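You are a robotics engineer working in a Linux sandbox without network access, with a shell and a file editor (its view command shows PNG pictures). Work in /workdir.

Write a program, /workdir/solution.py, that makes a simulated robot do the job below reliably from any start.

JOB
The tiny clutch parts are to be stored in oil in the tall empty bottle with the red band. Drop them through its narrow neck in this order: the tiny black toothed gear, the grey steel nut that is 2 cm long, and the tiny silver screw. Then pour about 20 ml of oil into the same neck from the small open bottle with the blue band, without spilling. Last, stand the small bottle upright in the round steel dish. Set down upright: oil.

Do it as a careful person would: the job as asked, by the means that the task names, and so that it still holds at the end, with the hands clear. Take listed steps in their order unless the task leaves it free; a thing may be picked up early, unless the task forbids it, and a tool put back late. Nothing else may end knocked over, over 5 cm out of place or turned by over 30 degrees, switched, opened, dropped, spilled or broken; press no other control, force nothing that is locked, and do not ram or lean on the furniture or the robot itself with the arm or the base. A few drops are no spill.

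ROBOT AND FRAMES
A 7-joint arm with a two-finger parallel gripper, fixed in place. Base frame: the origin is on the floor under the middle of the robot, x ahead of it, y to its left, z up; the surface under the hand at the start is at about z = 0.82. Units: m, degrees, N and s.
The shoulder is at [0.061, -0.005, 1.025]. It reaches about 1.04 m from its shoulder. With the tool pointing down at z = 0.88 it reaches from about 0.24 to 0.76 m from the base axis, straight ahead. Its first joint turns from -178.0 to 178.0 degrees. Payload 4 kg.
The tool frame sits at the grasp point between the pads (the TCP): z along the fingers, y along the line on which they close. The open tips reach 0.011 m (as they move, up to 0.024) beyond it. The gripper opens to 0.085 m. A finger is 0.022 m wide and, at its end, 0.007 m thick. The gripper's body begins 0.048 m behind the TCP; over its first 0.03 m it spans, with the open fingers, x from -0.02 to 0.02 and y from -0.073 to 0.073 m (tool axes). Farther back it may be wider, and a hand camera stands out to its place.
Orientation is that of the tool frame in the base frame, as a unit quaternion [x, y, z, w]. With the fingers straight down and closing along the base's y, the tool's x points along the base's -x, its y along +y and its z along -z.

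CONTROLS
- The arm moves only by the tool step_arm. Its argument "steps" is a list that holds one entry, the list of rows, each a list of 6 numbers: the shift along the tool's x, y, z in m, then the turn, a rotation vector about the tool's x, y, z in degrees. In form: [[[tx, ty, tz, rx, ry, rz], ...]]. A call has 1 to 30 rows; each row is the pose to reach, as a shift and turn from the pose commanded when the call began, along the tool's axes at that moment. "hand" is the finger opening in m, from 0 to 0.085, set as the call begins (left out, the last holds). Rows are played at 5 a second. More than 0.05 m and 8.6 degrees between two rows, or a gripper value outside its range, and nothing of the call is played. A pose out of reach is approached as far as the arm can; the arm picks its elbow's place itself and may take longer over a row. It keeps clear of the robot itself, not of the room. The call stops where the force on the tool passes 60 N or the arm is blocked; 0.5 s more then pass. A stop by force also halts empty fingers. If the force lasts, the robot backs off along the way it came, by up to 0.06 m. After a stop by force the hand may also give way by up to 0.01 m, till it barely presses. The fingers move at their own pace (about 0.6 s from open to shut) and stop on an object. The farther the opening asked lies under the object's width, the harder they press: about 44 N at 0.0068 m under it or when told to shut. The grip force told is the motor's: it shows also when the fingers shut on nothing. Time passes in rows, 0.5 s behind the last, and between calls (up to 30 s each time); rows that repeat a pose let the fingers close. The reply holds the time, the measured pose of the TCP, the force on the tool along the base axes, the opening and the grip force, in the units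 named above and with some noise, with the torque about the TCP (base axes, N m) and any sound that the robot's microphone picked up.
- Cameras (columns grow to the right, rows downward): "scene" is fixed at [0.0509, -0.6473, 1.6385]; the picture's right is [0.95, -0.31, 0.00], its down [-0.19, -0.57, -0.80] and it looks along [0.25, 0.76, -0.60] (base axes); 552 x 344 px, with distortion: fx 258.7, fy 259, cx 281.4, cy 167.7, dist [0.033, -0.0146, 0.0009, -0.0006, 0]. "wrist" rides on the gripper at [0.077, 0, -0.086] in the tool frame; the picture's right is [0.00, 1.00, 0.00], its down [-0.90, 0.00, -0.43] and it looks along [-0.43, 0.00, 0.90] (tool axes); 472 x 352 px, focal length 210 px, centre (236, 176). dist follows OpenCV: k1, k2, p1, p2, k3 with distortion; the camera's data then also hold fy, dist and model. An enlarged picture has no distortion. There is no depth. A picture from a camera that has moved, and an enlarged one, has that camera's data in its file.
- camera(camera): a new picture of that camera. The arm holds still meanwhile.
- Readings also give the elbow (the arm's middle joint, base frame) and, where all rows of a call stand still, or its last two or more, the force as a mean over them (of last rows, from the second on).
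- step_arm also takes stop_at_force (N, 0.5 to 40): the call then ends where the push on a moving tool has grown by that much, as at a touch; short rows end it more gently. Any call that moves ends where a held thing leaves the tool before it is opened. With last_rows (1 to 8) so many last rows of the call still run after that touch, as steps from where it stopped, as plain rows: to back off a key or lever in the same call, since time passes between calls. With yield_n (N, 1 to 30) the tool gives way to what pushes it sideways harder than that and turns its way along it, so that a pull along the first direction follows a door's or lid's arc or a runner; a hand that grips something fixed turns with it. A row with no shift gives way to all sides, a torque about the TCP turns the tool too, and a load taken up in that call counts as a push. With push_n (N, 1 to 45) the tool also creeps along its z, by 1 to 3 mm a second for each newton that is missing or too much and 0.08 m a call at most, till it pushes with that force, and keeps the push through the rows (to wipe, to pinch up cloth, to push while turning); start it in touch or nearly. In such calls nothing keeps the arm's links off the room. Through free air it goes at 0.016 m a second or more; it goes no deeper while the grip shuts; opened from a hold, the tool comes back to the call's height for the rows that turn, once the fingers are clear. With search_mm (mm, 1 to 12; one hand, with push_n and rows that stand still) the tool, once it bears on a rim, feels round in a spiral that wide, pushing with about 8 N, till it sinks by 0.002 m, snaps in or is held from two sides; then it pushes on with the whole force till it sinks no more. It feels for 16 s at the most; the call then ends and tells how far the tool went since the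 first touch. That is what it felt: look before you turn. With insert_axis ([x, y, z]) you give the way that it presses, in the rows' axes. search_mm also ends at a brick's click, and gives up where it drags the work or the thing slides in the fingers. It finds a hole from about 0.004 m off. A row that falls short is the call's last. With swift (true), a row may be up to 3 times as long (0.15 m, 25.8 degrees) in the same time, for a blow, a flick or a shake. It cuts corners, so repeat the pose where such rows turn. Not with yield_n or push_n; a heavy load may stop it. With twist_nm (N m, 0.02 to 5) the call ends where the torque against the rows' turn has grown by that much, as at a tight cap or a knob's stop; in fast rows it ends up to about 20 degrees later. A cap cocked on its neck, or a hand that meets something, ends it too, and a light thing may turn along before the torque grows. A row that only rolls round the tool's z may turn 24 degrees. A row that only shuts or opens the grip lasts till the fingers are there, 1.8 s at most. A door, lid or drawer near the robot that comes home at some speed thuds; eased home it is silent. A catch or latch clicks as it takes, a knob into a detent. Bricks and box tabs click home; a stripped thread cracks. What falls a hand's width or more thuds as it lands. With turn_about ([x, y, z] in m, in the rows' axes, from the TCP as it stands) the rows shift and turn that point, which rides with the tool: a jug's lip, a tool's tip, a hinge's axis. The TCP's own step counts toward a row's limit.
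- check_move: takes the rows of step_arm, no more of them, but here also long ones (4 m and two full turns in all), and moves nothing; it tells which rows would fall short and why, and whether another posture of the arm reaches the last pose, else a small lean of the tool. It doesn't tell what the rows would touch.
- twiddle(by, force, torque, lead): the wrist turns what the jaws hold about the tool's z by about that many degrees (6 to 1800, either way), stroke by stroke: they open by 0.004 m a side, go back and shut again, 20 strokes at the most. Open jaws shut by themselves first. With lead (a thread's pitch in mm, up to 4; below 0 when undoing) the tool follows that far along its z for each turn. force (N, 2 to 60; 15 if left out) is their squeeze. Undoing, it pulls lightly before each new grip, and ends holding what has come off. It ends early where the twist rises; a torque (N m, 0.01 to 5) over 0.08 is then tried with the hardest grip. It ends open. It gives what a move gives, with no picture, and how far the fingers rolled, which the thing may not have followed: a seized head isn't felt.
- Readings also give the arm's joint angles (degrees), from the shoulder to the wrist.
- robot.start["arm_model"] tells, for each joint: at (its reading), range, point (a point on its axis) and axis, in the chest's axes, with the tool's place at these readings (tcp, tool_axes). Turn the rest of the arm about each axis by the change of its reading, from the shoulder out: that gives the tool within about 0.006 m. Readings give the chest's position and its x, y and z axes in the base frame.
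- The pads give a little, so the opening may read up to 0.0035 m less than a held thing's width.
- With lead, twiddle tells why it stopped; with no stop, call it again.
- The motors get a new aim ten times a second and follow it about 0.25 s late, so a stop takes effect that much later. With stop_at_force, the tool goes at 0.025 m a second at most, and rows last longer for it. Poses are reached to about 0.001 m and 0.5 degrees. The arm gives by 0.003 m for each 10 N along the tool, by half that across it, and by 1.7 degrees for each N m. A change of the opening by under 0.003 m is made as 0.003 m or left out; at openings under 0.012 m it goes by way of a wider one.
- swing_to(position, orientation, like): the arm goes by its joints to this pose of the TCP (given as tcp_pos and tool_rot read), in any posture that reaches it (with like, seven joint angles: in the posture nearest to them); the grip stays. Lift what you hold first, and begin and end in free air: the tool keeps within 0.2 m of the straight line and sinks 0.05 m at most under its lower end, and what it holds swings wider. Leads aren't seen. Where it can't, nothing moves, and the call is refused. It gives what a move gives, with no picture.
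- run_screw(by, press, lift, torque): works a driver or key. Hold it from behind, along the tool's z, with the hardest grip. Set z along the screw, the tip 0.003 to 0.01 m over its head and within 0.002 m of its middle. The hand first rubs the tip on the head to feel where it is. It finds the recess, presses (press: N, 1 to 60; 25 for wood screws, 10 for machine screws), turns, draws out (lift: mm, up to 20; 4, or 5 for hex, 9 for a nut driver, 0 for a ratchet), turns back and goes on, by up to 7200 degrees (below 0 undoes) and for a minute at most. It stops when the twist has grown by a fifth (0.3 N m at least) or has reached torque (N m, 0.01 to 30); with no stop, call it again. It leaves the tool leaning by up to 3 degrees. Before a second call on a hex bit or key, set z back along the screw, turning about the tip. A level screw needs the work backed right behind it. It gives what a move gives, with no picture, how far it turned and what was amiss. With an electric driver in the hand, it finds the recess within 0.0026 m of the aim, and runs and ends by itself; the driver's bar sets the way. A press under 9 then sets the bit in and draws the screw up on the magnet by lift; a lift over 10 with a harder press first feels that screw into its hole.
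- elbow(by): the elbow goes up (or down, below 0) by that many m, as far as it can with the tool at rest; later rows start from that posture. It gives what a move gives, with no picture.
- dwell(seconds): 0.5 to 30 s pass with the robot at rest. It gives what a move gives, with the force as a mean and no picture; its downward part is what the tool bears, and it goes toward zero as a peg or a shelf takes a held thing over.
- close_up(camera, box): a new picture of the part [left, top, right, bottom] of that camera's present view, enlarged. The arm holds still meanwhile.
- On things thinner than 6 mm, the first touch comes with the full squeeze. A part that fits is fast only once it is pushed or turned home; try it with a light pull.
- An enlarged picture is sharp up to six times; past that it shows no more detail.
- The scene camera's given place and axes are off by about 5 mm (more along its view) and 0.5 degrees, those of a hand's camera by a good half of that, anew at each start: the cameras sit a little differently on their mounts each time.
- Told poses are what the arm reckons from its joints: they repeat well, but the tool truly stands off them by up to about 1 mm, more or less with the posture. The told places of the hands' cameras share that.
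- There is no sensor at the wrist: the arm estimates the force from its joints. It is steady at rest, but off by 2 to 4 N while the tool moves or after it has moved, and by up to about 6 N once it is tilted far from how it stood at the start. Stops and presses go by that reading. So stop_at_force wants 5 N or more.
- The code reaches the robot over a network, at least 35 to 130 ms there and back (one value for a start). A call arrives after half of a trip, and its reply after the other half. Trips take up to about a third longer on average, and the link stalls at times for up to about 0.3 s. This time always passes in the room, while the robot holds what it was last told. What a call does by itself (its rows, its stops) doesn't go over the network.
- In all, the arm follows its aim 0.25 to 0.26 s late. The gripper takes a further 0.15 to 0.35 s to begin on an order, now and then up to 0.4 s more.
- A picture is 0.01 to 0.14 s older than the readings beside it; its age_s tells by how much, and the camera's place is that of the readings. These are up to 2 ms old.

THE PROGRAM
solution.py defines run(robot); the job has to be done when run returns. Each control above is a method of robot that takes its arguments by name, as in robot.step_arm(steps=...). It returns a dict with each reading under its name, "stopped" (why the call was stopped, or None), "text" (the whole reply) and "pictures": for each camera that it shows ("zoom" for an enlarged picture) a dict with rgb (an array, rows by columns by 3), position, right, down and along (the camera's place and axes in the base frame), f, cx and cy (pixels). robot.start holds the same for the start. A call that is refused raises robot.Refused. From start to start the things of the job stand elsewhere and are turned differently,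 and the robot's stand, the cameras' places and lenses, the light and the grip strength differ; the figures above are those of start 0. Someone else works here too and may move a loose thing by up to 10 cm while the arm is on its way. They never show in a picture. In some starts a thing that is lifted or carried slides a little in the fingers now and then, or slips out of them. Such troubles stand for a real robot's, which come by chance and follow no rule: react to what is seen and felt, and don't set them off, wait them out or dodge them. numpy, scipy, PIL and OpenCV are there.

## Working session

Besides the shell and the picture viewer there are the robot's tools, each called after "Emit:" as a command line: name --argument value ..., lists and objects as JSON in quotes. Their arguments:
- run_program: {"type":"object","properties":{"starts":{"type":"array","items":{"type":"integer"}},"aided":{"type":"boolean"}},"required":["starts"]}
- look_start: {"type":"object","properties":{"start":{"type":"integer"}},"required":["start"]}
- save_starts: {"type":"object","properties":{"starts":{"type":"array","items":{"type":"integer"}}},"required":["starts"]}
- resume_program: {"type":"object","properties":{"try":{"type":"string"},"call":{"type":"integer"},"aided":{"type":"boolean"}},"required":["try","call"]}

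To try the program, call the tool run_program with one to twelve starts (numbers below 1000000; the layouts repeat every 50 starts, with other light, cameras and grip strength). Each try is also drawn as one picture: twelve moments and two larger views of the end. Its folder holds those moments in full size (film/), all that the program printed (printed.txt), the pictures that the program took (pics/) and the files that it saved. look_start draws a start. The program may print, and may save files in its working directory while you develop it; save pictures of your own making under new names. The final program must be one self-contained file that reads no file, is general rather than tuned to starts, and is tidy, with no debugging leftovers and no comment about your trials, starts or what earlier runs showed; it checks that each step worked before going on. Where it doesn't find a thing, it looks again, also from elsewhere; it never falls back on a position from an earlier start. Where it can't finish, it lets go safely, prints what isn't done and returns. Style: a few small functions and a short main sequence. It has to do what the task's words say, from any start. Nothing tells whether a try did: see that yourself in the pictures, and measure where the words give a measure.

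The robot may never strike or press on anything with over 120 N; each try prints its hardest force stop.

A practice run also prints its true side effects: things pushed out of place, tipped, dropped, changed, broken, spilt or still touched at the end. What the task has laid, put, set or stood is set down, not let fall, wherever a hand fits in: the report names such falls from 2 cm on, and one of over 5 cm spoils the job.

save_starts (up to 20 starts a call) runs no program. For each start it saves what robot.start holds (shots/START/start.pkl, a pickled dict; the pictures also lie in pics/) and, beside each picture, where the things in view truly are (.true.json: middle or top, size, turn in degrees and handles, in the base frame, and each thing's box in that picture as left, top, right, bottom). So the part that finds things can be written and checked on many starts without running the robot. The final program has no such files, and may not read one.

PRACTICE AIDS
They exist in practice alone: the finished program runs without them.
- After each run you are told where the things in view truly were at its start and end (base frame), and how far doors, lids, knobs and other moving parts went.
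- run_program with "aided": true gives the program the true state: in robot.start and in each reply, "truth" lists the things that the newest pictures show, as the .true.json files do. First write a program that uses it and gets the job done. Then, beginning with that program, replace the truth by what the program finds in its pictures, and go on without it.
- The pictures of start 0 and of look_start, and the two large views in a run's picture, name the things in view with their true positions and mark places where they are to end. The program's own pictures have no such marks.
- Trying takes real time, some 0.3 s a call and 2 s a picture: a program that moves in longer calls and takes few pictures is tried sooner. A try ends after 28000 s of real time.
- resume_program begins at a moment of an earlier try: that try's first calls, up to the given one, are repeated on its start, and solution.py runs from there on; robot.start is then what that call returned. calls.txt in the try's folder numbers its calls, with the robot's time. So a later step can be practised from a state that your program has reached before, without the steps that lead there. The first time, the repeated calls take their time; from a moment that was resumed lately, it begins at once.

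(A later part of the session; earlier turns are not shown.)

View /workdir/m.png

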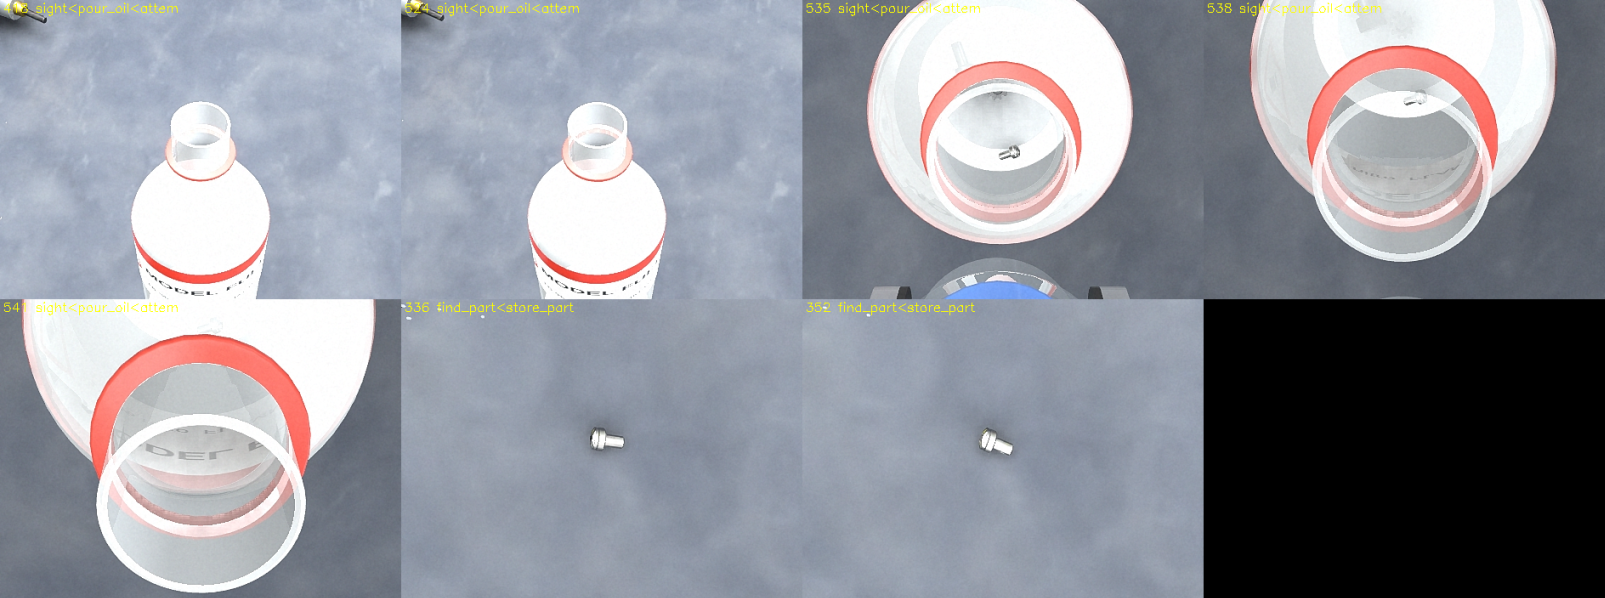

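```bash
cd /workdir && wc -l src/* && cat build.py
```

```text
   27 src/a_head.py
  200 src/b_arm.py
  136 src/c_view.py
   90 src/d_parts.py
   89 src/e_find.py
  104 src/f_drop.py
  170 src/g_oil.py
   39 src/h_main.py
  855 total
import sys,glob,re
core=''.join(open(f).read() for f in sorted(glob.glob('src/*.py')))
if len(sys.argv)>1 and sys.argv[1]=='final':
    core=''.join(l for l in core.splitlines(True) if not l.rstrip().endswith('#DEV'))
else:
    core+=''.join('\n\n'+open(f).read() for f in sys.argv[1:])+open('dev_hook.py').read()
open('solution.py','w').write(core); compile(core,'solution.py','exec'); print(len(core.splitlines()),'lines')
```

```bash
cd /workdir && cat src/a_head.py src/b_arm.py src/c_view.py
```

```text
"""Drop the gear, the nut and the screw into the tall bottle, pour oil on them, stand the oil bottle in the dish."""
from collections import namedtuple
from itertools import product

import cv2
import numpy as np
from scipy.optimize import least_squares
from scipy.spatial.transform import Rotation as Rot

UP = np.array([0.0, 0.0, 1.0])
SHOULDER = np.array([0.06, 0.0, 1.025])
UPPER_ARM, FOREARM, WRIST_TO_TCP, TIP = 0.4208, 0.3143, 0.3095, 0.024
CAMERA_PLACE = np.array([0.0764, 0.0, -0.0866])
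CAMERA_TURN = Rot.from_euler("YZ", [-25.53, 90], degrees=True)
FOCAL, FRAME = 209.5, np.array([472, 352])

TABLE = 0.82
MIDDLE = np.array([0.47, 0.0, TABLE])
SAFE_HEIGHT, CARRY_HEIGHT = TABLE + 0.23, TABLE + 0.25
NECK_TOP, DISH_FLOOR = 0.168, 0.004
LIP_HEIGHT, LIP_RADIUS = 0.088, 0.0075
PART_OPENING, BOTTLE_OPENING, BOTTLE_GRIP_HEIGHT, BOTTLE_PITCH = 0.015, 0.056, 0.035, 40
OIL_ML, ML_PER_DEGREE, DEGREES_TO_LIP = 20, 2.05, 2.5


class Trouble(Exception):
    """A step did not work."""


# ---------------------------------------------------------------- poses

class Pose(namedtuple("Pose", "point heading pitch")):
    """The TCP's place, with the fingers pointing along `heading` and `pitch` degrees down, the camera on top."""

    @property
    def turn(self):
        return Rot.from_euler("ZYZ", [self.heading, 90 + self.pitch, 180], degrees=True)

    def shifted(self, by):
        return self._replace(point=self.point + by)

    def at_height(self, z):
        return self._replace(point=np.r_[self.point[:2], z])

    def backed(self, by):
        return self.shifted(self.turn.apply([0, 0, -by]))


def bringing(offset, target, heading, pitch):
    """The pose that brings a point of the tool frame to the target."""
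    pose = Pose(np.array(target), heading, pitch)
    return pose.shifted(-pose.turn.apply(offset))


def toward(heading):
    return np.array([np.cos(np.radians(heading)), np.sin(np.radians(heading)), 0.0])


def bearing(point):
    return np.degrees(np.arctan2(point[1] - SHOULDER[1], point[0] - SHOULDER[0]))


def apart(a, b):
    return np.hypot(a[0] - b[0], a[1] - b[1])


def joints(pose):
    """The joint angles that reach the pose with the elbow up."""
    wrist = pose.backed(WRIST_TO_TCP).point - SHOULDER
    bend = np.arccos(np.clip((wrist @ wrist - UPPER_ARM ** 2 - FOREARM ** 2) / (2 * UPPER_ARM * FOREARM), -1, 1))
    swing = np.arctan2(wrist[1], wrist[0])
    lean = (np.arctan2(np.hypot(*wrist[:2]), wrist[2])
            - np.arctan2(FOREARM * np.sin(bend), UPPER_ARM + FOREARM * np.cos(bend)))
    hand = (Rot.from_euler("ZY", [swing, lean + bend]).inv() * pose.turn * Rot.from_euler("z", np.pi)).as_euler("ZYZ")
    return np.degrees([swing, lean, 0, bend, -hand[0], hand[1], -hand[2]])


def reachable(*poses):
    for pose in poses:
        angles = joints(pose)
        if (np.abs(angles) > [120, 120, 1, 138, 150, 114, 170]).any() or angles[3] < 14 or angles[5] < 12:
            return False
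        if apart(pose.backed(WRIST_TO_TCP).point, SHOULDER) < 0.08:
            return False
    return True


def between(start, goal, count):
    return [Pose(*(a + (b - a) * k / count for a, b in zip(start, goal))) for k in range(1, count + 1)]


def at_reach(pose, reach):
    return pose._replace(point=SHOULDER + reach * toward(bearing(pose.point))).at_height(pose.point[2])


def arc(start, goal):
    """Poses on an arc about the shoulder."""
    reaches, angles = (np.linspace(f(start.point), f(goal.point), 7)[1:] for f in (lambda p: apart(p, SHOULDER), bearing))
    return [pose._replace(point=SHOULDER + reach * toward(angle)).at_height(pose.point[2])
            for pose, reach, angle in zip(between(start, goal, 6), reaches, angles)]


def way(start, goal):
    """The arc between two poses, or a wider one where the hand has room to turn."""
    if reachable(*arc(start, goal)):
        return arc(start, goal)
    return [at_reach(start, 0.48), *arc(at_reach(start, 0.48), at_reach(goal, 0.48)), goal]


def lifted(pose, z):
    """The pose raised to z, leaning outward as far as the arm's reach asks."""
    options = [pose.at_height(max(z, pose.point[2]))._replace(pitch=pose.pitch - lean) for lean in (0, 7, 14, 21, 28)]
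    return next(filter(reachable, options), options[0]) if pose.pitch > 60 else options[0]


# ---------------------------------------------------------------- room for the hand

def hand_balls(pose, opening):
    """Centres and radii of balls that cover the fingers, the hand and the forearm."""
    y, z = opening / 2, np.interp(opening, [0.016, 0.06, 0.085], [TIP, 0.019, 0.011])
    half = [(x, y + 0.0035, z - 0.0035, 0.0035) for x in (-0.0075, 0, 0.0075)]
    half += [(x, y + 0.009, z - 0.012, 0.005) for x in (-0.004, 0.004)]
    half += [(0, y + 0.01, z - 0.035, 0.012), (0, 0.042 + y / 3, -0.055, 0.019), (0, 0, -0.09, 0.042),
             (0.08, 0.02, -0.1, 0.026), (-0.038, 0.012, -0.1, 0.025), (0.05, 0.02, -0.16, 0.036),
             (0, 0, -0.16, 0.047), (0, 0, -0.21, 0.05), (0, 0, -0.26, 0.055), (0, 0, -WRIST_TO_TCP, 0.06)]
    balls = np.vstack([half, np.array(half) * [1, -1, 1, 1]])
    swing, lean = np.radians(joints(pose)[:2])
    elbow = SHOULDER + UPPER_ARM * Rot.from_euler("ZY", [swing, lean]).apply(UP)
    forearm = np.linspace(pose.backed(WRIST_TO_TCP).point, elbow, 5)
    return np.vstack([pose.point + pose.turn.apply(balls[:, :3]), forearm]), np.r_[balls[:, 3], [0.06] * 5]


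def room(pose, opening, places):
    """The least gap between the arm and the vessels, given as {vessel: place}."""
    centres, radii = hand_balls(pose, opening)
    gaps = [np.hypot(np.maximum(np.hypot(*(centres - place)[:, :2].T) - radius, 0),
                     np.maximum(centres[:, 2] - TABLE - top, 0)) - radii
            for vessel, place in places.items() for radius, top in vessel.outline]
    return np.min(gaps, initial=1.0)


# ---------------------------------------------------------------- the arm

class Arm:
    """The arm with its gripper and camera, where it has seen the vessels, and how it holds the oil bottle."""

    def __init__(self, robot):
        self.robot, self.reply = robot, robot.start
        self.error, self.places, self.hold = np.zeros(6), {}, None
        self.part_place, self.taken_at, self.last_tilt = MIDDLE, None, None

    @property
    def pose(self):
        point, axes = np.array(self.reply["tcp_pos"]), Rot.from_quat(self.reply["tool_rot"]).as_matrix().T
        heading = np.degrees(np.arctan2(axes[1][1], axes[1][0])) + 90
        heading = (heading - bearing(point) + 180) % 360 - 180 + bearing(point)
        return Pose(point, heading, np.degrees(np.arctan2(-axes[2][2], axes[2] @ toward(heading))))

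    @property
    def side(self):
        return 1 if self.pose.heading > bearing(self.pose.point) else -1

    @property
    def holding(self):
        return self.reply["width"] > 0.002 and self.reply["finger_force"] > 5

    def swing(self, pose):
        self.reply = self.robot.swing_to(position=pose.point.tolist(), orientation=pose.turn.as_quat().tolist(),
                                         like=joints(pose).tolist())

    def play(self, goals, step=0.04, turn=7.0, **options):
        """Go through the goals on straight lines; return the poses that were not reached."""
        if self.hold:
            step, turn = min(step, 0.025), min(turn, 5)
        poses = [self.pose]
        for goal in goals:
            last = poses[-1]
            rows = max(np.linalg.norm(goal.point - last.point) / step,
                       np.hypot(goal.heading - last.heading, goal.pitch - last.pitch) / turn)
            poses += between(last, goal, int(rows) + 1)
        for first in range(1, len(poses), 29):
            part, here = poses[first:first + 29], self.pose.point
            back = Rot.from_quat(self.reply["tool_rot"]).inv()
            rows = [[*back.apply(p.point - here), *(back * p.turn).as_rotvec(degrees=True)] for p in part + part[-1:]]
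            self.reply = self.robot.step_arm(steps=[np.array(rows).tolist()], **options)
            if self.reply["stopped"] or np.linalg.norm(self.pose.point - part[-1].point) > 0.005:
                return poses[first + np.argmin([np.linalg.norm(p.point - self.pose.point) for p in part]):]
        return []

    def go(self, *goals, **options):
        """Move through free air, or with stop_at_force until something is touched."""
        for _ in range(3):
            loaded = self.holding
            goals = self.play(goals, **options)
            if loaded and not self.holding:
                raise Trouble("what the fingers held slipped out")
            stop = self.reply["stopped"] or ""
            if not goals or "stop_at_force" in options and "left the tool" not in stop:
                return
            if stop and "left the tool" not in stop:
                break
        raise Trouble("the arm did not get where it was sent")

    def rise(self):
        start, height = self.pose, CARRY_HEIGHT if self.hold else SAFE_HEIGHT
        if start.point[2] < height - 0.01:
            self.go(start.at_height(min(start.point[2] + 0.06, height)), lifted(start, height))

    def travel(self, goal):
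        """Go to the goal by a way above the bottles."""
        self.rise()
        above = lifted(goal, CARRY_HEIGHT if self.hold else SAFE_HEIGHT)
        self.go(*way(self.pose, above), goal.at_height(min(goal.point[2] + 0.06, above.point[2])), goal)

    def grip(self, opening):
        self.reply = self.robot.step_arm(steps=[[[0.0] * 6] * 5], hand=opening)

    def wait(self, seconds):
        self.reply = self.robot.dwell(seconds=seconds)

    def look(self, point, zoom):
        """An enlarged picture about the point."""
        local = CAMERA_TURN.inv().apply(self.pose.turn.inv().apply(point - self.pose.point) - CAMERA_PLACE)
        size = np.ceil(FRAME / zoom)
        corner = np.clip(np.round(FRAME / 2 + FOCAL * local[:2] / local[2] - size / 2), 0, FRAME - size)
        reply = self.robot.close_up(camera="wrist", box=np.r_[corner, corner + size].astype(int).tolist())
        return View(reply["pictures"]["zoom"], self.pose.point, self.error)


# ---------------------------------------------------------------- pictures

class View:
    """A wrist picture with its camera's pose, corrected by the error of the camera's mount."""

    def __init__(self, picture, tcp, error):
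        self.picture, self.tcp = picture, np.array(tcp)
        self.rgb = picture["rgb"].astype(np.float32)
        told = Rot.from_matrix(np.column_stack([picture["right"], picture["down"], picture["along"]]))
        self.tool = told * CAMERA_TURN.inv()
        self.origin = self.tcp + self.tool.apply(CAMERA_PLACE + error[:3])
        self.axes = (told * Rot.from_rotvec(error[3:])).as_matrix()
        self.f, self.middle = picture["f"], np.array([picture["cx"], picture["cy"]]) - 0.5

    def pixels(self, points):
        local = (points - self.origin) @ self.axes
        return self.middle + self.f * local[..., :2] / np.maximum(local[..., 2:], 1e-6)

    def points(self, pixels, on, normal=UP):
        """Where the rays through the pixels meet the plane that holds the point `on`."""
        rays = np.insert((pixels - self.middle) / self.f, 2, 1.0, axis=-1) @ self.axes.T
        return self.origin + rays * (((on - self.origin) @ normal) / (rays @ normal))[..., None]

    def sample(self, image, points):
        """The image's values at a grid of points in the room; NaN outside the picture."""
        return cv2.remap(image, self.pixels(points).astype(np.float32), None, cv2.INTER_LINEAR,
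                         borderValue=(np.nan,) * 3)

    def plan(self, height, step):
        """A level grid of points at this height above the table that covers the picture."""
        corners = self.points(FRAME * np.array([[0, 0], [0, 1], [1, 0], [1, 1]]), (TABLE + height) * UP)
        x, y = (np.arange(low, high, step) for low, high in zip(corners.min(0)[:2], corners.max(0)[:2]))
        return np.stack(np.meshgrid(x, y, [TABLE + height], indexing="ij"), -1)[:, :, 0]


def patch(centre, reach, turn=Rot.identity()):
    """A square grid of points, a millimetre apart."""
    n = np.arange(-reach, reach, 0.001)
    return centre + np.stack(np.meshgrid(n, n, [0.0]), -1)[:, :, 0] @ turn.as_matrix().T


def circle(centre, radii, turn=Rot.identity(), degrees=np.arange(0, 360, 4)):
    """Points on spokes, by angle and radius."""
    spokes = turn.apply([toward(angle) for angle in degrees])
    return centre + spokes[:, None] * np.reshape(radii, (-1, 1))


def light(rgb):
    return cv2.dilate(rgb.max(-1), np.ones((7, 7))) + 30


def redness(rgb):
    return (rgb[..., 0] - rgb[..., 1:].max(-1)) / light(rgb)


def blueness(rgb):
    return (rgb[..., 2] - rgb[..., 0]) / light(rgb)


def edginess(rgb):
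    slope = np.hypot(*np.gradient(np.log(cv2.GaussianBlur(rgb, (0, 0), 0.8) + 30), axis=(0, 1)))
    return np.minimum(10 * slope.max(-1), 0.4)


# ---------------------------------------------------------------- the vessels, each known by a ring

Vessel = namedtuple("Vessel", "name mark radius width top thickness zoom outline")
TALL = Vessel("tall bottle", redness, 0.01491, 0.003, 0.1525, 0.0012, 3.5, ((0.034, 0.115), (0.026, 0.135), (0.015, 0.168)))
OIL = Vessel("oil bottle", blueness, 0.01107, 0.0034, 0.0717, 0.0004, 3.5, ((0.019, 0.06), (0.011, 0.088)))
DISH = Vessel("dish", edginess, 0.059, 0.003, 0.025, 0.0, 2, ((0.058, 0.025),))


def ring_guesses(view, vessel, grid, least):
    """The points of a millimetre grid about which the vessel's ring shows in most sectors, the best first."""
    image, r = np.nan_to_num(view.sample(vessel.mark(view.rgb), grid)).clip(0.05, 1), vessel.radius
    n = np.arange(-round(1000 * r) - 4, round(1000 * r) + 5) / 1000
    radius, sector = np.hypot(*np.meshgrid(n, n)), np.floor(np.arctan2(*np.meshgrid(n, n)) * 6 / np.pi) % 12
    bands = [(r - vessel.width, r), (0.001, r - 0.005), (r + 0.001, r + 0.004)]
    score = 0
    for k in range(12):
        masks = [(sector == k) & (radius > inner) & (radius < outer) for inner, outer in bands]
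        ring, *beside = (cv2.filter2D(image, -1, mask / mask.sum()) for mask in masks)
        score += np.clip((ring - np.max(beside, 0)) / 0.12, -1, 1) / 12
    score += 0.01 * cv2.blur(score, (5, 5))
    peaks = (score == cv2.dilate(score, np.ones((21, 21)))) & (score > least)
    view.scores = np.sort(score[peaks])[::-1]  #DEV
    return list(grid[peaks][np.argsort(-score[peaks])])


def outer_edge(view, image, centre, radius, span, turn):
    """Pixels at which the image falls most steeply on spokes that cross a circle."""
    spokes = circle(centre, radius + np.linspace(-span, span, 61), turn)
    profile = cv2.GaussianBlur(view.sample(image, spokes), (7, 1), 1.2)
    fall = np.nan_to_num(profile[:, :-6] - profile[:, 6:])
    weight = np.maximum(fall - 0.6 * fall.max(1, keepdims=True), 0)
    weight[np.abs(np.arange(fall.shape[1]) - fall.argmax(1)[:, None]) > 5] = 0
    good = fall.max(1) > 0.07
    return view.pixels((spokes[good, 3:-3] * weight[good, :, None]).sum(1) / weight[good].sum(1)[:, None])


def ring_misfit(view, edge, centre, vessel, axis=UP):
    """How far the edge pixels lie outside the outline of the ring whose top is at `centre`, in mm."""
    faces = (centre, centre - vessel.thickness * axis)
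    reach = [np.linalg.norm(view.points(edge, face, axis) - face, axis=1) for face in faces]
    return 1000 * (np.minimum(*reach) - vessel.radius)


def fit_ring(view, vessel, guess, turn=Rot.identity(), leans=(-0.01, 0.01)):
    """The ring's middle near `guess`, its lean about its y axis, and its edge pixels; None if it is not there."""
    def leaning(x):
        return turn * Rot.from_euler("y", x[3], degrees=True)

    def misfit(x):
        return ring_misfit(view, edge, x[:3] / 1000, vessel, leaning(x).apply(UP))

    x, image = np.r_[1000 * guess, np.clip(0, *leans)], vessel.mark(view.rgb)
    for span, scale in ((0.003, 0.2), (0.0015, 0.07)):
        edge = outer_edge(view, image, x[:3] / 1000, vessel.radius, span, leaning(x))
        if len(edge) < 30:
            return None
        x = least_squares(misfit, x, loss="cauchy", f_scale=scale,
                          bounds=([-np.inf] * 3 + [leans[0]], [np.inf] * 3 + [leans[1]])).x
    close = np.abs(misfit(x)) < 0.3
    return (x[:3] / 1000, x[3], edge[close]) if close.sum() >= 30 else None


def mount_error(sightings, place):
    """The error of the camera's mount that best explains sightings of the tall bottle, and the misfit left."""
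    def misfits(x):
        top = np.r_[x[6:], TABLE + TALL.top]
        return np.concatenate([ring_misfit(View(view.picture, view.tcp, x[:6]), edge, top, TALL)
                               for view, edge in sightings] + [x[:3] / 0.003, x[3:6] / 0.005])
    fit = least_squares(misfits, np.r_[np.zeros(6), place[:2]], x_scale=0.001)
    return fit.x[:6], np.sqrt(np.mean(fit.fun ** 2))
```

```bash
cd /workdir && cat src/d_parts.py src/e_find.py src/f_drop.py
```

```text
# ---------------------------------------------------------------- the small parts

Blob = namedtuple("Blob", "point length width heading shade teeth hole")
Part = namedtuple("Part", "name lengths grips")


def disc(size):
    return cv2.getStructuringElement(cv2.MORPH_ELLIPSE, (2 * round(size / 2) + 1,) * 2)


def things_mask(view, step):
    """A plan of the table: its grid, its brightness over the mat's, and where something lies on it."""
    grid = view.plan(0.003, step)
    grey = view.sample(cv2.GaussianBlur(view.rgb[..., 1:].mean(-1), (0, 0), 0.8), grid)
    seen = np.isfinite(grey)
    grey = np.where(seen, grey / np.nanmedian(grey), 1).astype(np.float32)
    pixel = np.linalg.norm(view.origin - grid[seen].mean(0)) / view.f
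    slope = np.hypot(*np.gradient(grey)) * pixel / step
    edges = (slope > max(0.03, 4 * np.median(slope[seen]))) | ~seen
    edges = cv2.morphologyEx(edges.astype(np.uint8), cv2.MORPH_CLOSE, disc(0.001 / step))
    _, labels, stats, _ = cv2.connectedComponentsWithStats(1 - edges, connectivity=4)
    mat = (stats[:, cv2.CC_STAT_AREA] * step ** 2 > 0.012 ** 2) & (np.arange(len(stats)) > 0)
    mat &= np.abs(np.bincount(labels.ravel(), grey.ravel()) / stats[:, cv2.CC_STAT_AREA] - 1) < 0.45
    mask = cv2.erode((~mat[labels]).astype(np.uint8), disc(3 * pixel / step))
    return grid, grey, cv2.morphologyEx(mask, cv2.MORPH_OPEN, disc(0.0018 / step))


def toothiness(view, point):
    """The share of the contrast on a small circle near the point that comes from ten teeth."""
    shares, grey = [], view.rgb.mean(-1)
    for shift in product(np.arange(-0.0012, 0.0013, 0.0003), np.arange(-0.0012, 0.0013, 0.0003), [0.005]):
        power = np.abs(np.fft.rfft(view.sample(grey, circle(point + shift, [0.0034, 0.0038])).mean(1))[1:]) ** 2
        shares.append(power[9] / (power.sum() + 1))
    return max(shares)


def blobs(view, step, lengths):
    """The small things that lie by themselves on the table and whose length is in this range."""
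    grid, grey, mask = things_mask(view, step)
    _, labels, stats, _ = cv2.connectedComponentsWithStats(mask)
    areas = stats[:, cv2.CC_STAT_AREA] * step ** 2
    for label in np.flatnonzero((areas > 0.0045 ** 2) & (areas < 0.018 ** 2)):
        points, shades = grid[labels == label], grey[labels == label]
        point = points.mean(0)
        axes = np.linalg.svd(points[:, :2] - point[:2], full_matrices=False)[2]
        length, width = np.ptp(points[:, :2] @ axes.T, axis=0)
        if label and lengths[0] < length < lengths[1] and width < 0.016:
            radius = np.linalg.norm(points - point, axis=1)
            hole = np.percentile(shades[radius < 0.0022], 80) / np.percentile(shades, 80)
            yield Blob(np.r_[point[:2], TABLE], length, width, np.degrees(np.arctan2(*axes[0, ::-1])),
                       np.percentile(shades, 70), toothiness(view, point), hole)


def clearance(view, points, step=0.0003):
    """How far the view shows the points to be from the things on the table; below zero where they may touch."""
    grid, _, mask = things_mask(view, step)
    gap = step * (cv2.distanceTransform(1 - mask, cv2.DIST_L2, 5) - cv2.distanceTransform(mask, cv2.DIST_L2, 5))
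    cells = (view.points(view.pixels(points), grid[0, 0]) - grid[0, 0])[..., :2] / step
    cells = np.clip(cells.round(), 0, np.array(gap.shape) - 1).astype(int)
    return gap[cells[..., 0], cells[..., 1]]


ANY_WAY = np.arange(0, 360, 5)


def gear_grips(blob):
    """If the blob is the gear: the headings it may be taken with, and the finger tips' height."""
    if blob.width > 0.0075 and blob.length < 0.0115 and blob.teeth > 0.4:
        return ANY_WAY, 0.003
    if blob.width > 0.0075 and blob.length < 0.014 and blob.shade < 0.9:
        return ANY_WAY, 0.001


def nut_grips(blob):
    if 0.018 < blob.length and 0.008 < blob.width < 0.0135 and blob.shade < 1.5:
        return blob.heading + np.array([0, 180]), 0.001
    if blob.length < 0.0135 and blob.width > 0.0085 and blob.teeth < 0.3 and blob.hole > 0.7 and blob.shade > 0.9:
        return ANY_WAY, 0.0055


def screw_grips(blob):
    if 0.0075 < blob.length < 0.011 and blob.width < 0.0072 and blob.shade > 1.15:
        return blob.heading + np.array([90, 270]), -0.0008


GEAR = Part("gear", (0.007, 0.018), gear_grips)
NUT = Part("nut", (0.008, 0.028), nut_grips)
SCREW = Part("screw", (0.006, 0.014), screw_grips)


# ---------------------------------------------------------------- finding things

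def viewpoint(arm, point, height=0.32):
    """A pose that shows the point from straight above, or over the top of the carried bottle; None if out of reach."""
    if arm.hold:
        options = [Pose(point - 0.16 * toward(heading), heading, arm.hold.pitch).at_height(CARRY_HEIGHT)
                   for heading in bearing(point) + arm.side * np.array([85, 65, 45, 25, 0])]
    else:
        options = [bringing(CAMERA_PLACE, np.r_[point[:2], TABLE + height], bearing(point), pitch)
                   for pitch in (90, 80, 70, 60)]
    return next(filter(reachable, options), None)


def search(arm, near, within, spacing, height, guesses):
    """Look over the table outward from `near`, and bring the camera to each place that `guesses` names."""
    tiles = [near + spacing * np.array([i, j, 0]) for i, j in product(range(-8, 9), repeat=2)]
    tiles = [tile for tile in tiles if 0.27 < tile[0] < 0.82 and abs(tile[1]) < 0.62 and apart(tile, near) < within]
    tried = []
    for tile in sorted(tiles, key=lambda tile: apart(tile, near)):
        if viewpoint(arm, tile, height):
            arm.travel(viewpoint(arm, tile, height))
            for guess in guesses(tile):
                guess = np.r_[guess[:2], TABLE]
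                if guess[0] > 0.23 and viewpoint(arm, guess) and sum(apart(guess, other) < 0.008 for other in tried) < 2:
                    tried.append(guess)
                    arm.travel(viewpoint(arm, guess))
                    yield guess


def sight(arm, vessel, near, least=0.5):
    """Look at the vessel and note its place; return the view and its ring's edge, or None if it is not there."""
    top = near + vessel.top * UP
    view = arm.look(top, vessel.zoom)
    for guess in ring_guesses(view, vessel, patch(top, vessel.radius + 0.025), least)[:1]:
        centre, _, edge = (guess, 0, ()) if vessel is DISH else fit_ring(view, vessel, guess) or (None,) * 3
        if centre is not None:
            arm.places[vessel] = view.points(view.pixels(centre), top) - vessel.top * UP
            say("  sight", vessel.name, view.scores, len(edge), miss(vessel.name, arm.places[vessel]))  #DEV
            return view, edge
    say("  no sight", vessel.name, view.scores)  #DEV


def find_vessel(arm, vessel):
    def guesses(tile):
        view = arm.look(tile, 1.8)
        return ring_guesses(view, vessel, view.plan(vessel.top, 0.001), least)[:2]

    for height, least in ((0.48, 0.55), (0.38, 0.3)):
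        for guess in search(arm, arm.places.get(vessel, MIDDLE), 1, 0.2, height, guesses):
            if sight(arm, vessel, guess):
                return arm.places[vessel]
    raise Trouble(f"the {vessel.name} was not found")


def find_part(arm, part, near, within, skip):
    """The blob of the part, or None; the places in `skip` have been tried in vain."""
    def guesses(tile):
        points = [blob.point for blob in blobs(arm.look(tile, 2.5), 0.0004, part.lengths)]
        return [point for point in points if apart(point, arm.places[TALL]) > 0.035]

    for guess in search(arm, near, within, 0.13, 0.32, guesses):
        for blob in blobs(arm.look(guess, 6), 0.0002, part.lengths):
            say("  blob", part.name, blob.point[:2], *(round(1000 * v, 1) for v in blob[1:3]), np.array(blob[4:7]).round(2), bool(part.grips(blob)), nearest(blob.point))  #DEV
            if part.grips(blob) and apart(blob.point, guess) < 0.008 and sum(apart(blob.point, p) < 0.004 for p in skip) < 2:
                return blob


def calibrate(arm):
    """Find how the camera sits on its mount, from the tall bottle's band seen from six sides."""
    place, sightings = find_vessel(arm, TALL), []
    for turn, back, height in ((0, 0, 0.33), (80, 0, 0.24), (80, 0.07, 0.24), (0, 0.07, 0.33), (-80, 0.07, 0.24), (-80, 0, 0.24)):
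        heading = bearing(place) + turn
        arm.go(lifted(Pose(place - back * toward(heading), heading, 90), TABLE + height))
        sightings.append(sight(arm, TALL, place, 0.3))
    sightings = [sighting for sighting in sightings if sighting]
    error, misfit = mount_error(sightings, place)
    say("calibration", 1000 * error, misfit, len(sightings))  #DEV
    if len(sightings) < 5 or misfit > 0.3:
        raise Trouble("the views of the tall bottle do not agree")
    arm.error = error


def survey(arm):
    arm.swing(viewpoint(arm, MIDDLE, 0.48))
    calibrate(arm)
    for vessel in (TALL, OIL, DISH):
        find_vessel(arm, vessel)


# ---------------------------------------------------------------- dropping the parts

FINGERS = np.array([(x, side * (PART_OPENING / 2 + thickness), TIP - up)
                    for wide, thickness, up in ((0.011, 0.0035, 0), (0.011, 0.007, 0), (0.009, 0.012, 0.0045), (0.009, 0.017, 0.021))
                    for x in np.linspace(-wide, wide, 9) for side in (-1, 1)])


def plan_pinch(arm, part, blob, views):
    """The pose that pinches the part clear of its neighbours, and the part's place in the tool frame."""
    headings, height = part.grips(blob)
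    options, costs = [], []
    for heading, pitch, shift in product(headings, (90, 97, 83, 104, 76, 111, 69), np.linspace(-0.006, 0.006, 7)):
        turn, spot = (heading - bearing(blob.point) + 180) % 360 - 180, np.array([shift, 0, TIP])
        pose = bringing(spot, blob.point, bearing(blob.point) + turn, pitch)
        raised = TABLE - (pose.point + pose.turn.apply(FINGERS))[:, 2].min()
        options.append((pose.shifted((raised + height) * UP), spot))
        costs.append(0.15 * abs(shift) + raised + 1e-5 * abs(turn) + 1e-4 * abs(pitch - 90))
    fingers = np.array([pose.point + pose.turn.apply(FINGERS) for pose, _ in options])
    gaps = np.max([clearance(view, fingers) for view in views], axis=0).min(1)
    for k in np.argsort(costs - np.minimum(gaps, 0.003)):
        poses = [options[k][0].shifted(up * UP) for up in (0, 0.03, 0.06)]
        if reachable(*poses) and min(room(pose, PART_OPENING, arm.places) for pose in poses) > 0.008:
            say("  pinch", poses[0].heading, poses[0].pitch, options[k][1][0], float(gaps[k]), room(poses[0], PART_OPENING, arm.places))  #DEV
            return options[k]
    raise Trouble(f"there is no room to take the {part.name}")


def views_of(arm, point):
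    """Pictures of a point from above and from both sides."""
    for aside in (0, 0.11, -0.11):
        pose = viewpoint(arm, point + aside * toward(bearing(point) + 90))
        if pose:
            arm.go(pose)
            yield arm.look(point, 5)


def pick(arm, part, blob):
    """Take the part up; return its place in the tool frame."""
    pose, spot = plan_pinch(arm, part, blob, list(views_of(arm, blob.point)))
    arm.grip(PART_OPENING)
    arm.travel(pose.shifted(0.03 * UP))
    arm.go(pose, step=0.003, stop_at_force=7)
    if arm.pose.point[2] < pose.point[2] + 0.002:
        arm.grip(0.0)
    say("  gripped", part.name, arm.reply["width"], arm.reply["finger_force"], 1000 * (arm.pose.point - pose.point), arm.reply["wrist_force"])  #DEV
    if not arm.holding or arm.reply["width"] > 0.012:
        arm.grip(PART_OPENING)
        raise Trouble(f"the {part.name} was not caught")
    arm.taken_at = pose
    arm.go(pose.shifted(0.035 * UP), step=0.01)
    return spot


def drop(arm, spot):
    """Let the held part fall into the tall bottle's neck."""
    def over_neck(height):
        return bringing(spot, arm.places[TALL] + (NECK_TOP + height) * UP, bearing(arm.places[TALL]), 90)

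    for _ in range(3):
        arm.travel(over_neck(0.05))
        aim = arm.places[TALL]
        if not sight(arm, TALL, aim):
            find_vessel(arm, TALL)
        elif apart(aim, arm.places[TALL]) < 0.004:
            arm.go(over_neck(0.016), step=0.01)
            arm.go(over_neck(0.004), step=0.003, stop_at_force=6)
            arm.look(arm.pose.point - TIP * UP, 4)  #DEV
            say("  drop", arm.reply["width"], inhand(arm))  #DEV
            arm.grip(PART_OPENING)
            return
    raise Trouble("the tall bottle's neck was not seen")


def put_down(arm):
    """Lay what the fingers pinch back on the table, where it was taken from."""
    arm.travel(arm.taken_at.shifted(0.03 * UP))
    arm.go(arm.taken_at, step=0.003, stop_at_force=6)
    arm.grip(PART_OPENING)


def store_part(arm, part):
    """Drop the part through the neck, and again if it is then seen lying beside the bottle."""
    near, dropped, in_vain = arm.part_place, False, []
    for _ in range(8):
        blob = find_part(arm, part, near, 0.14 if dropped else 1, in_vain)
        if blob is None and dropped:
            return
        if blob is None:
            raise Trouble(f"the {part.name} was not found")
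        near = arm.part_place = blob.point
        try:
            spot = pick(arm, part, blob)
            dropped = False
            drop(arm, spot)
            near, dropped = arm.places[TALL], True
        except Trouble as trouble:
            say("  trouble", trouble)  #DEV
            in_vain.append(blob.point)
            if arm.holding:
                raise
            near = np.r_[arm.pose.point[:2], TABLE]
    raise Trouble(f"the {part.name} could not be brought into the bottle")
```

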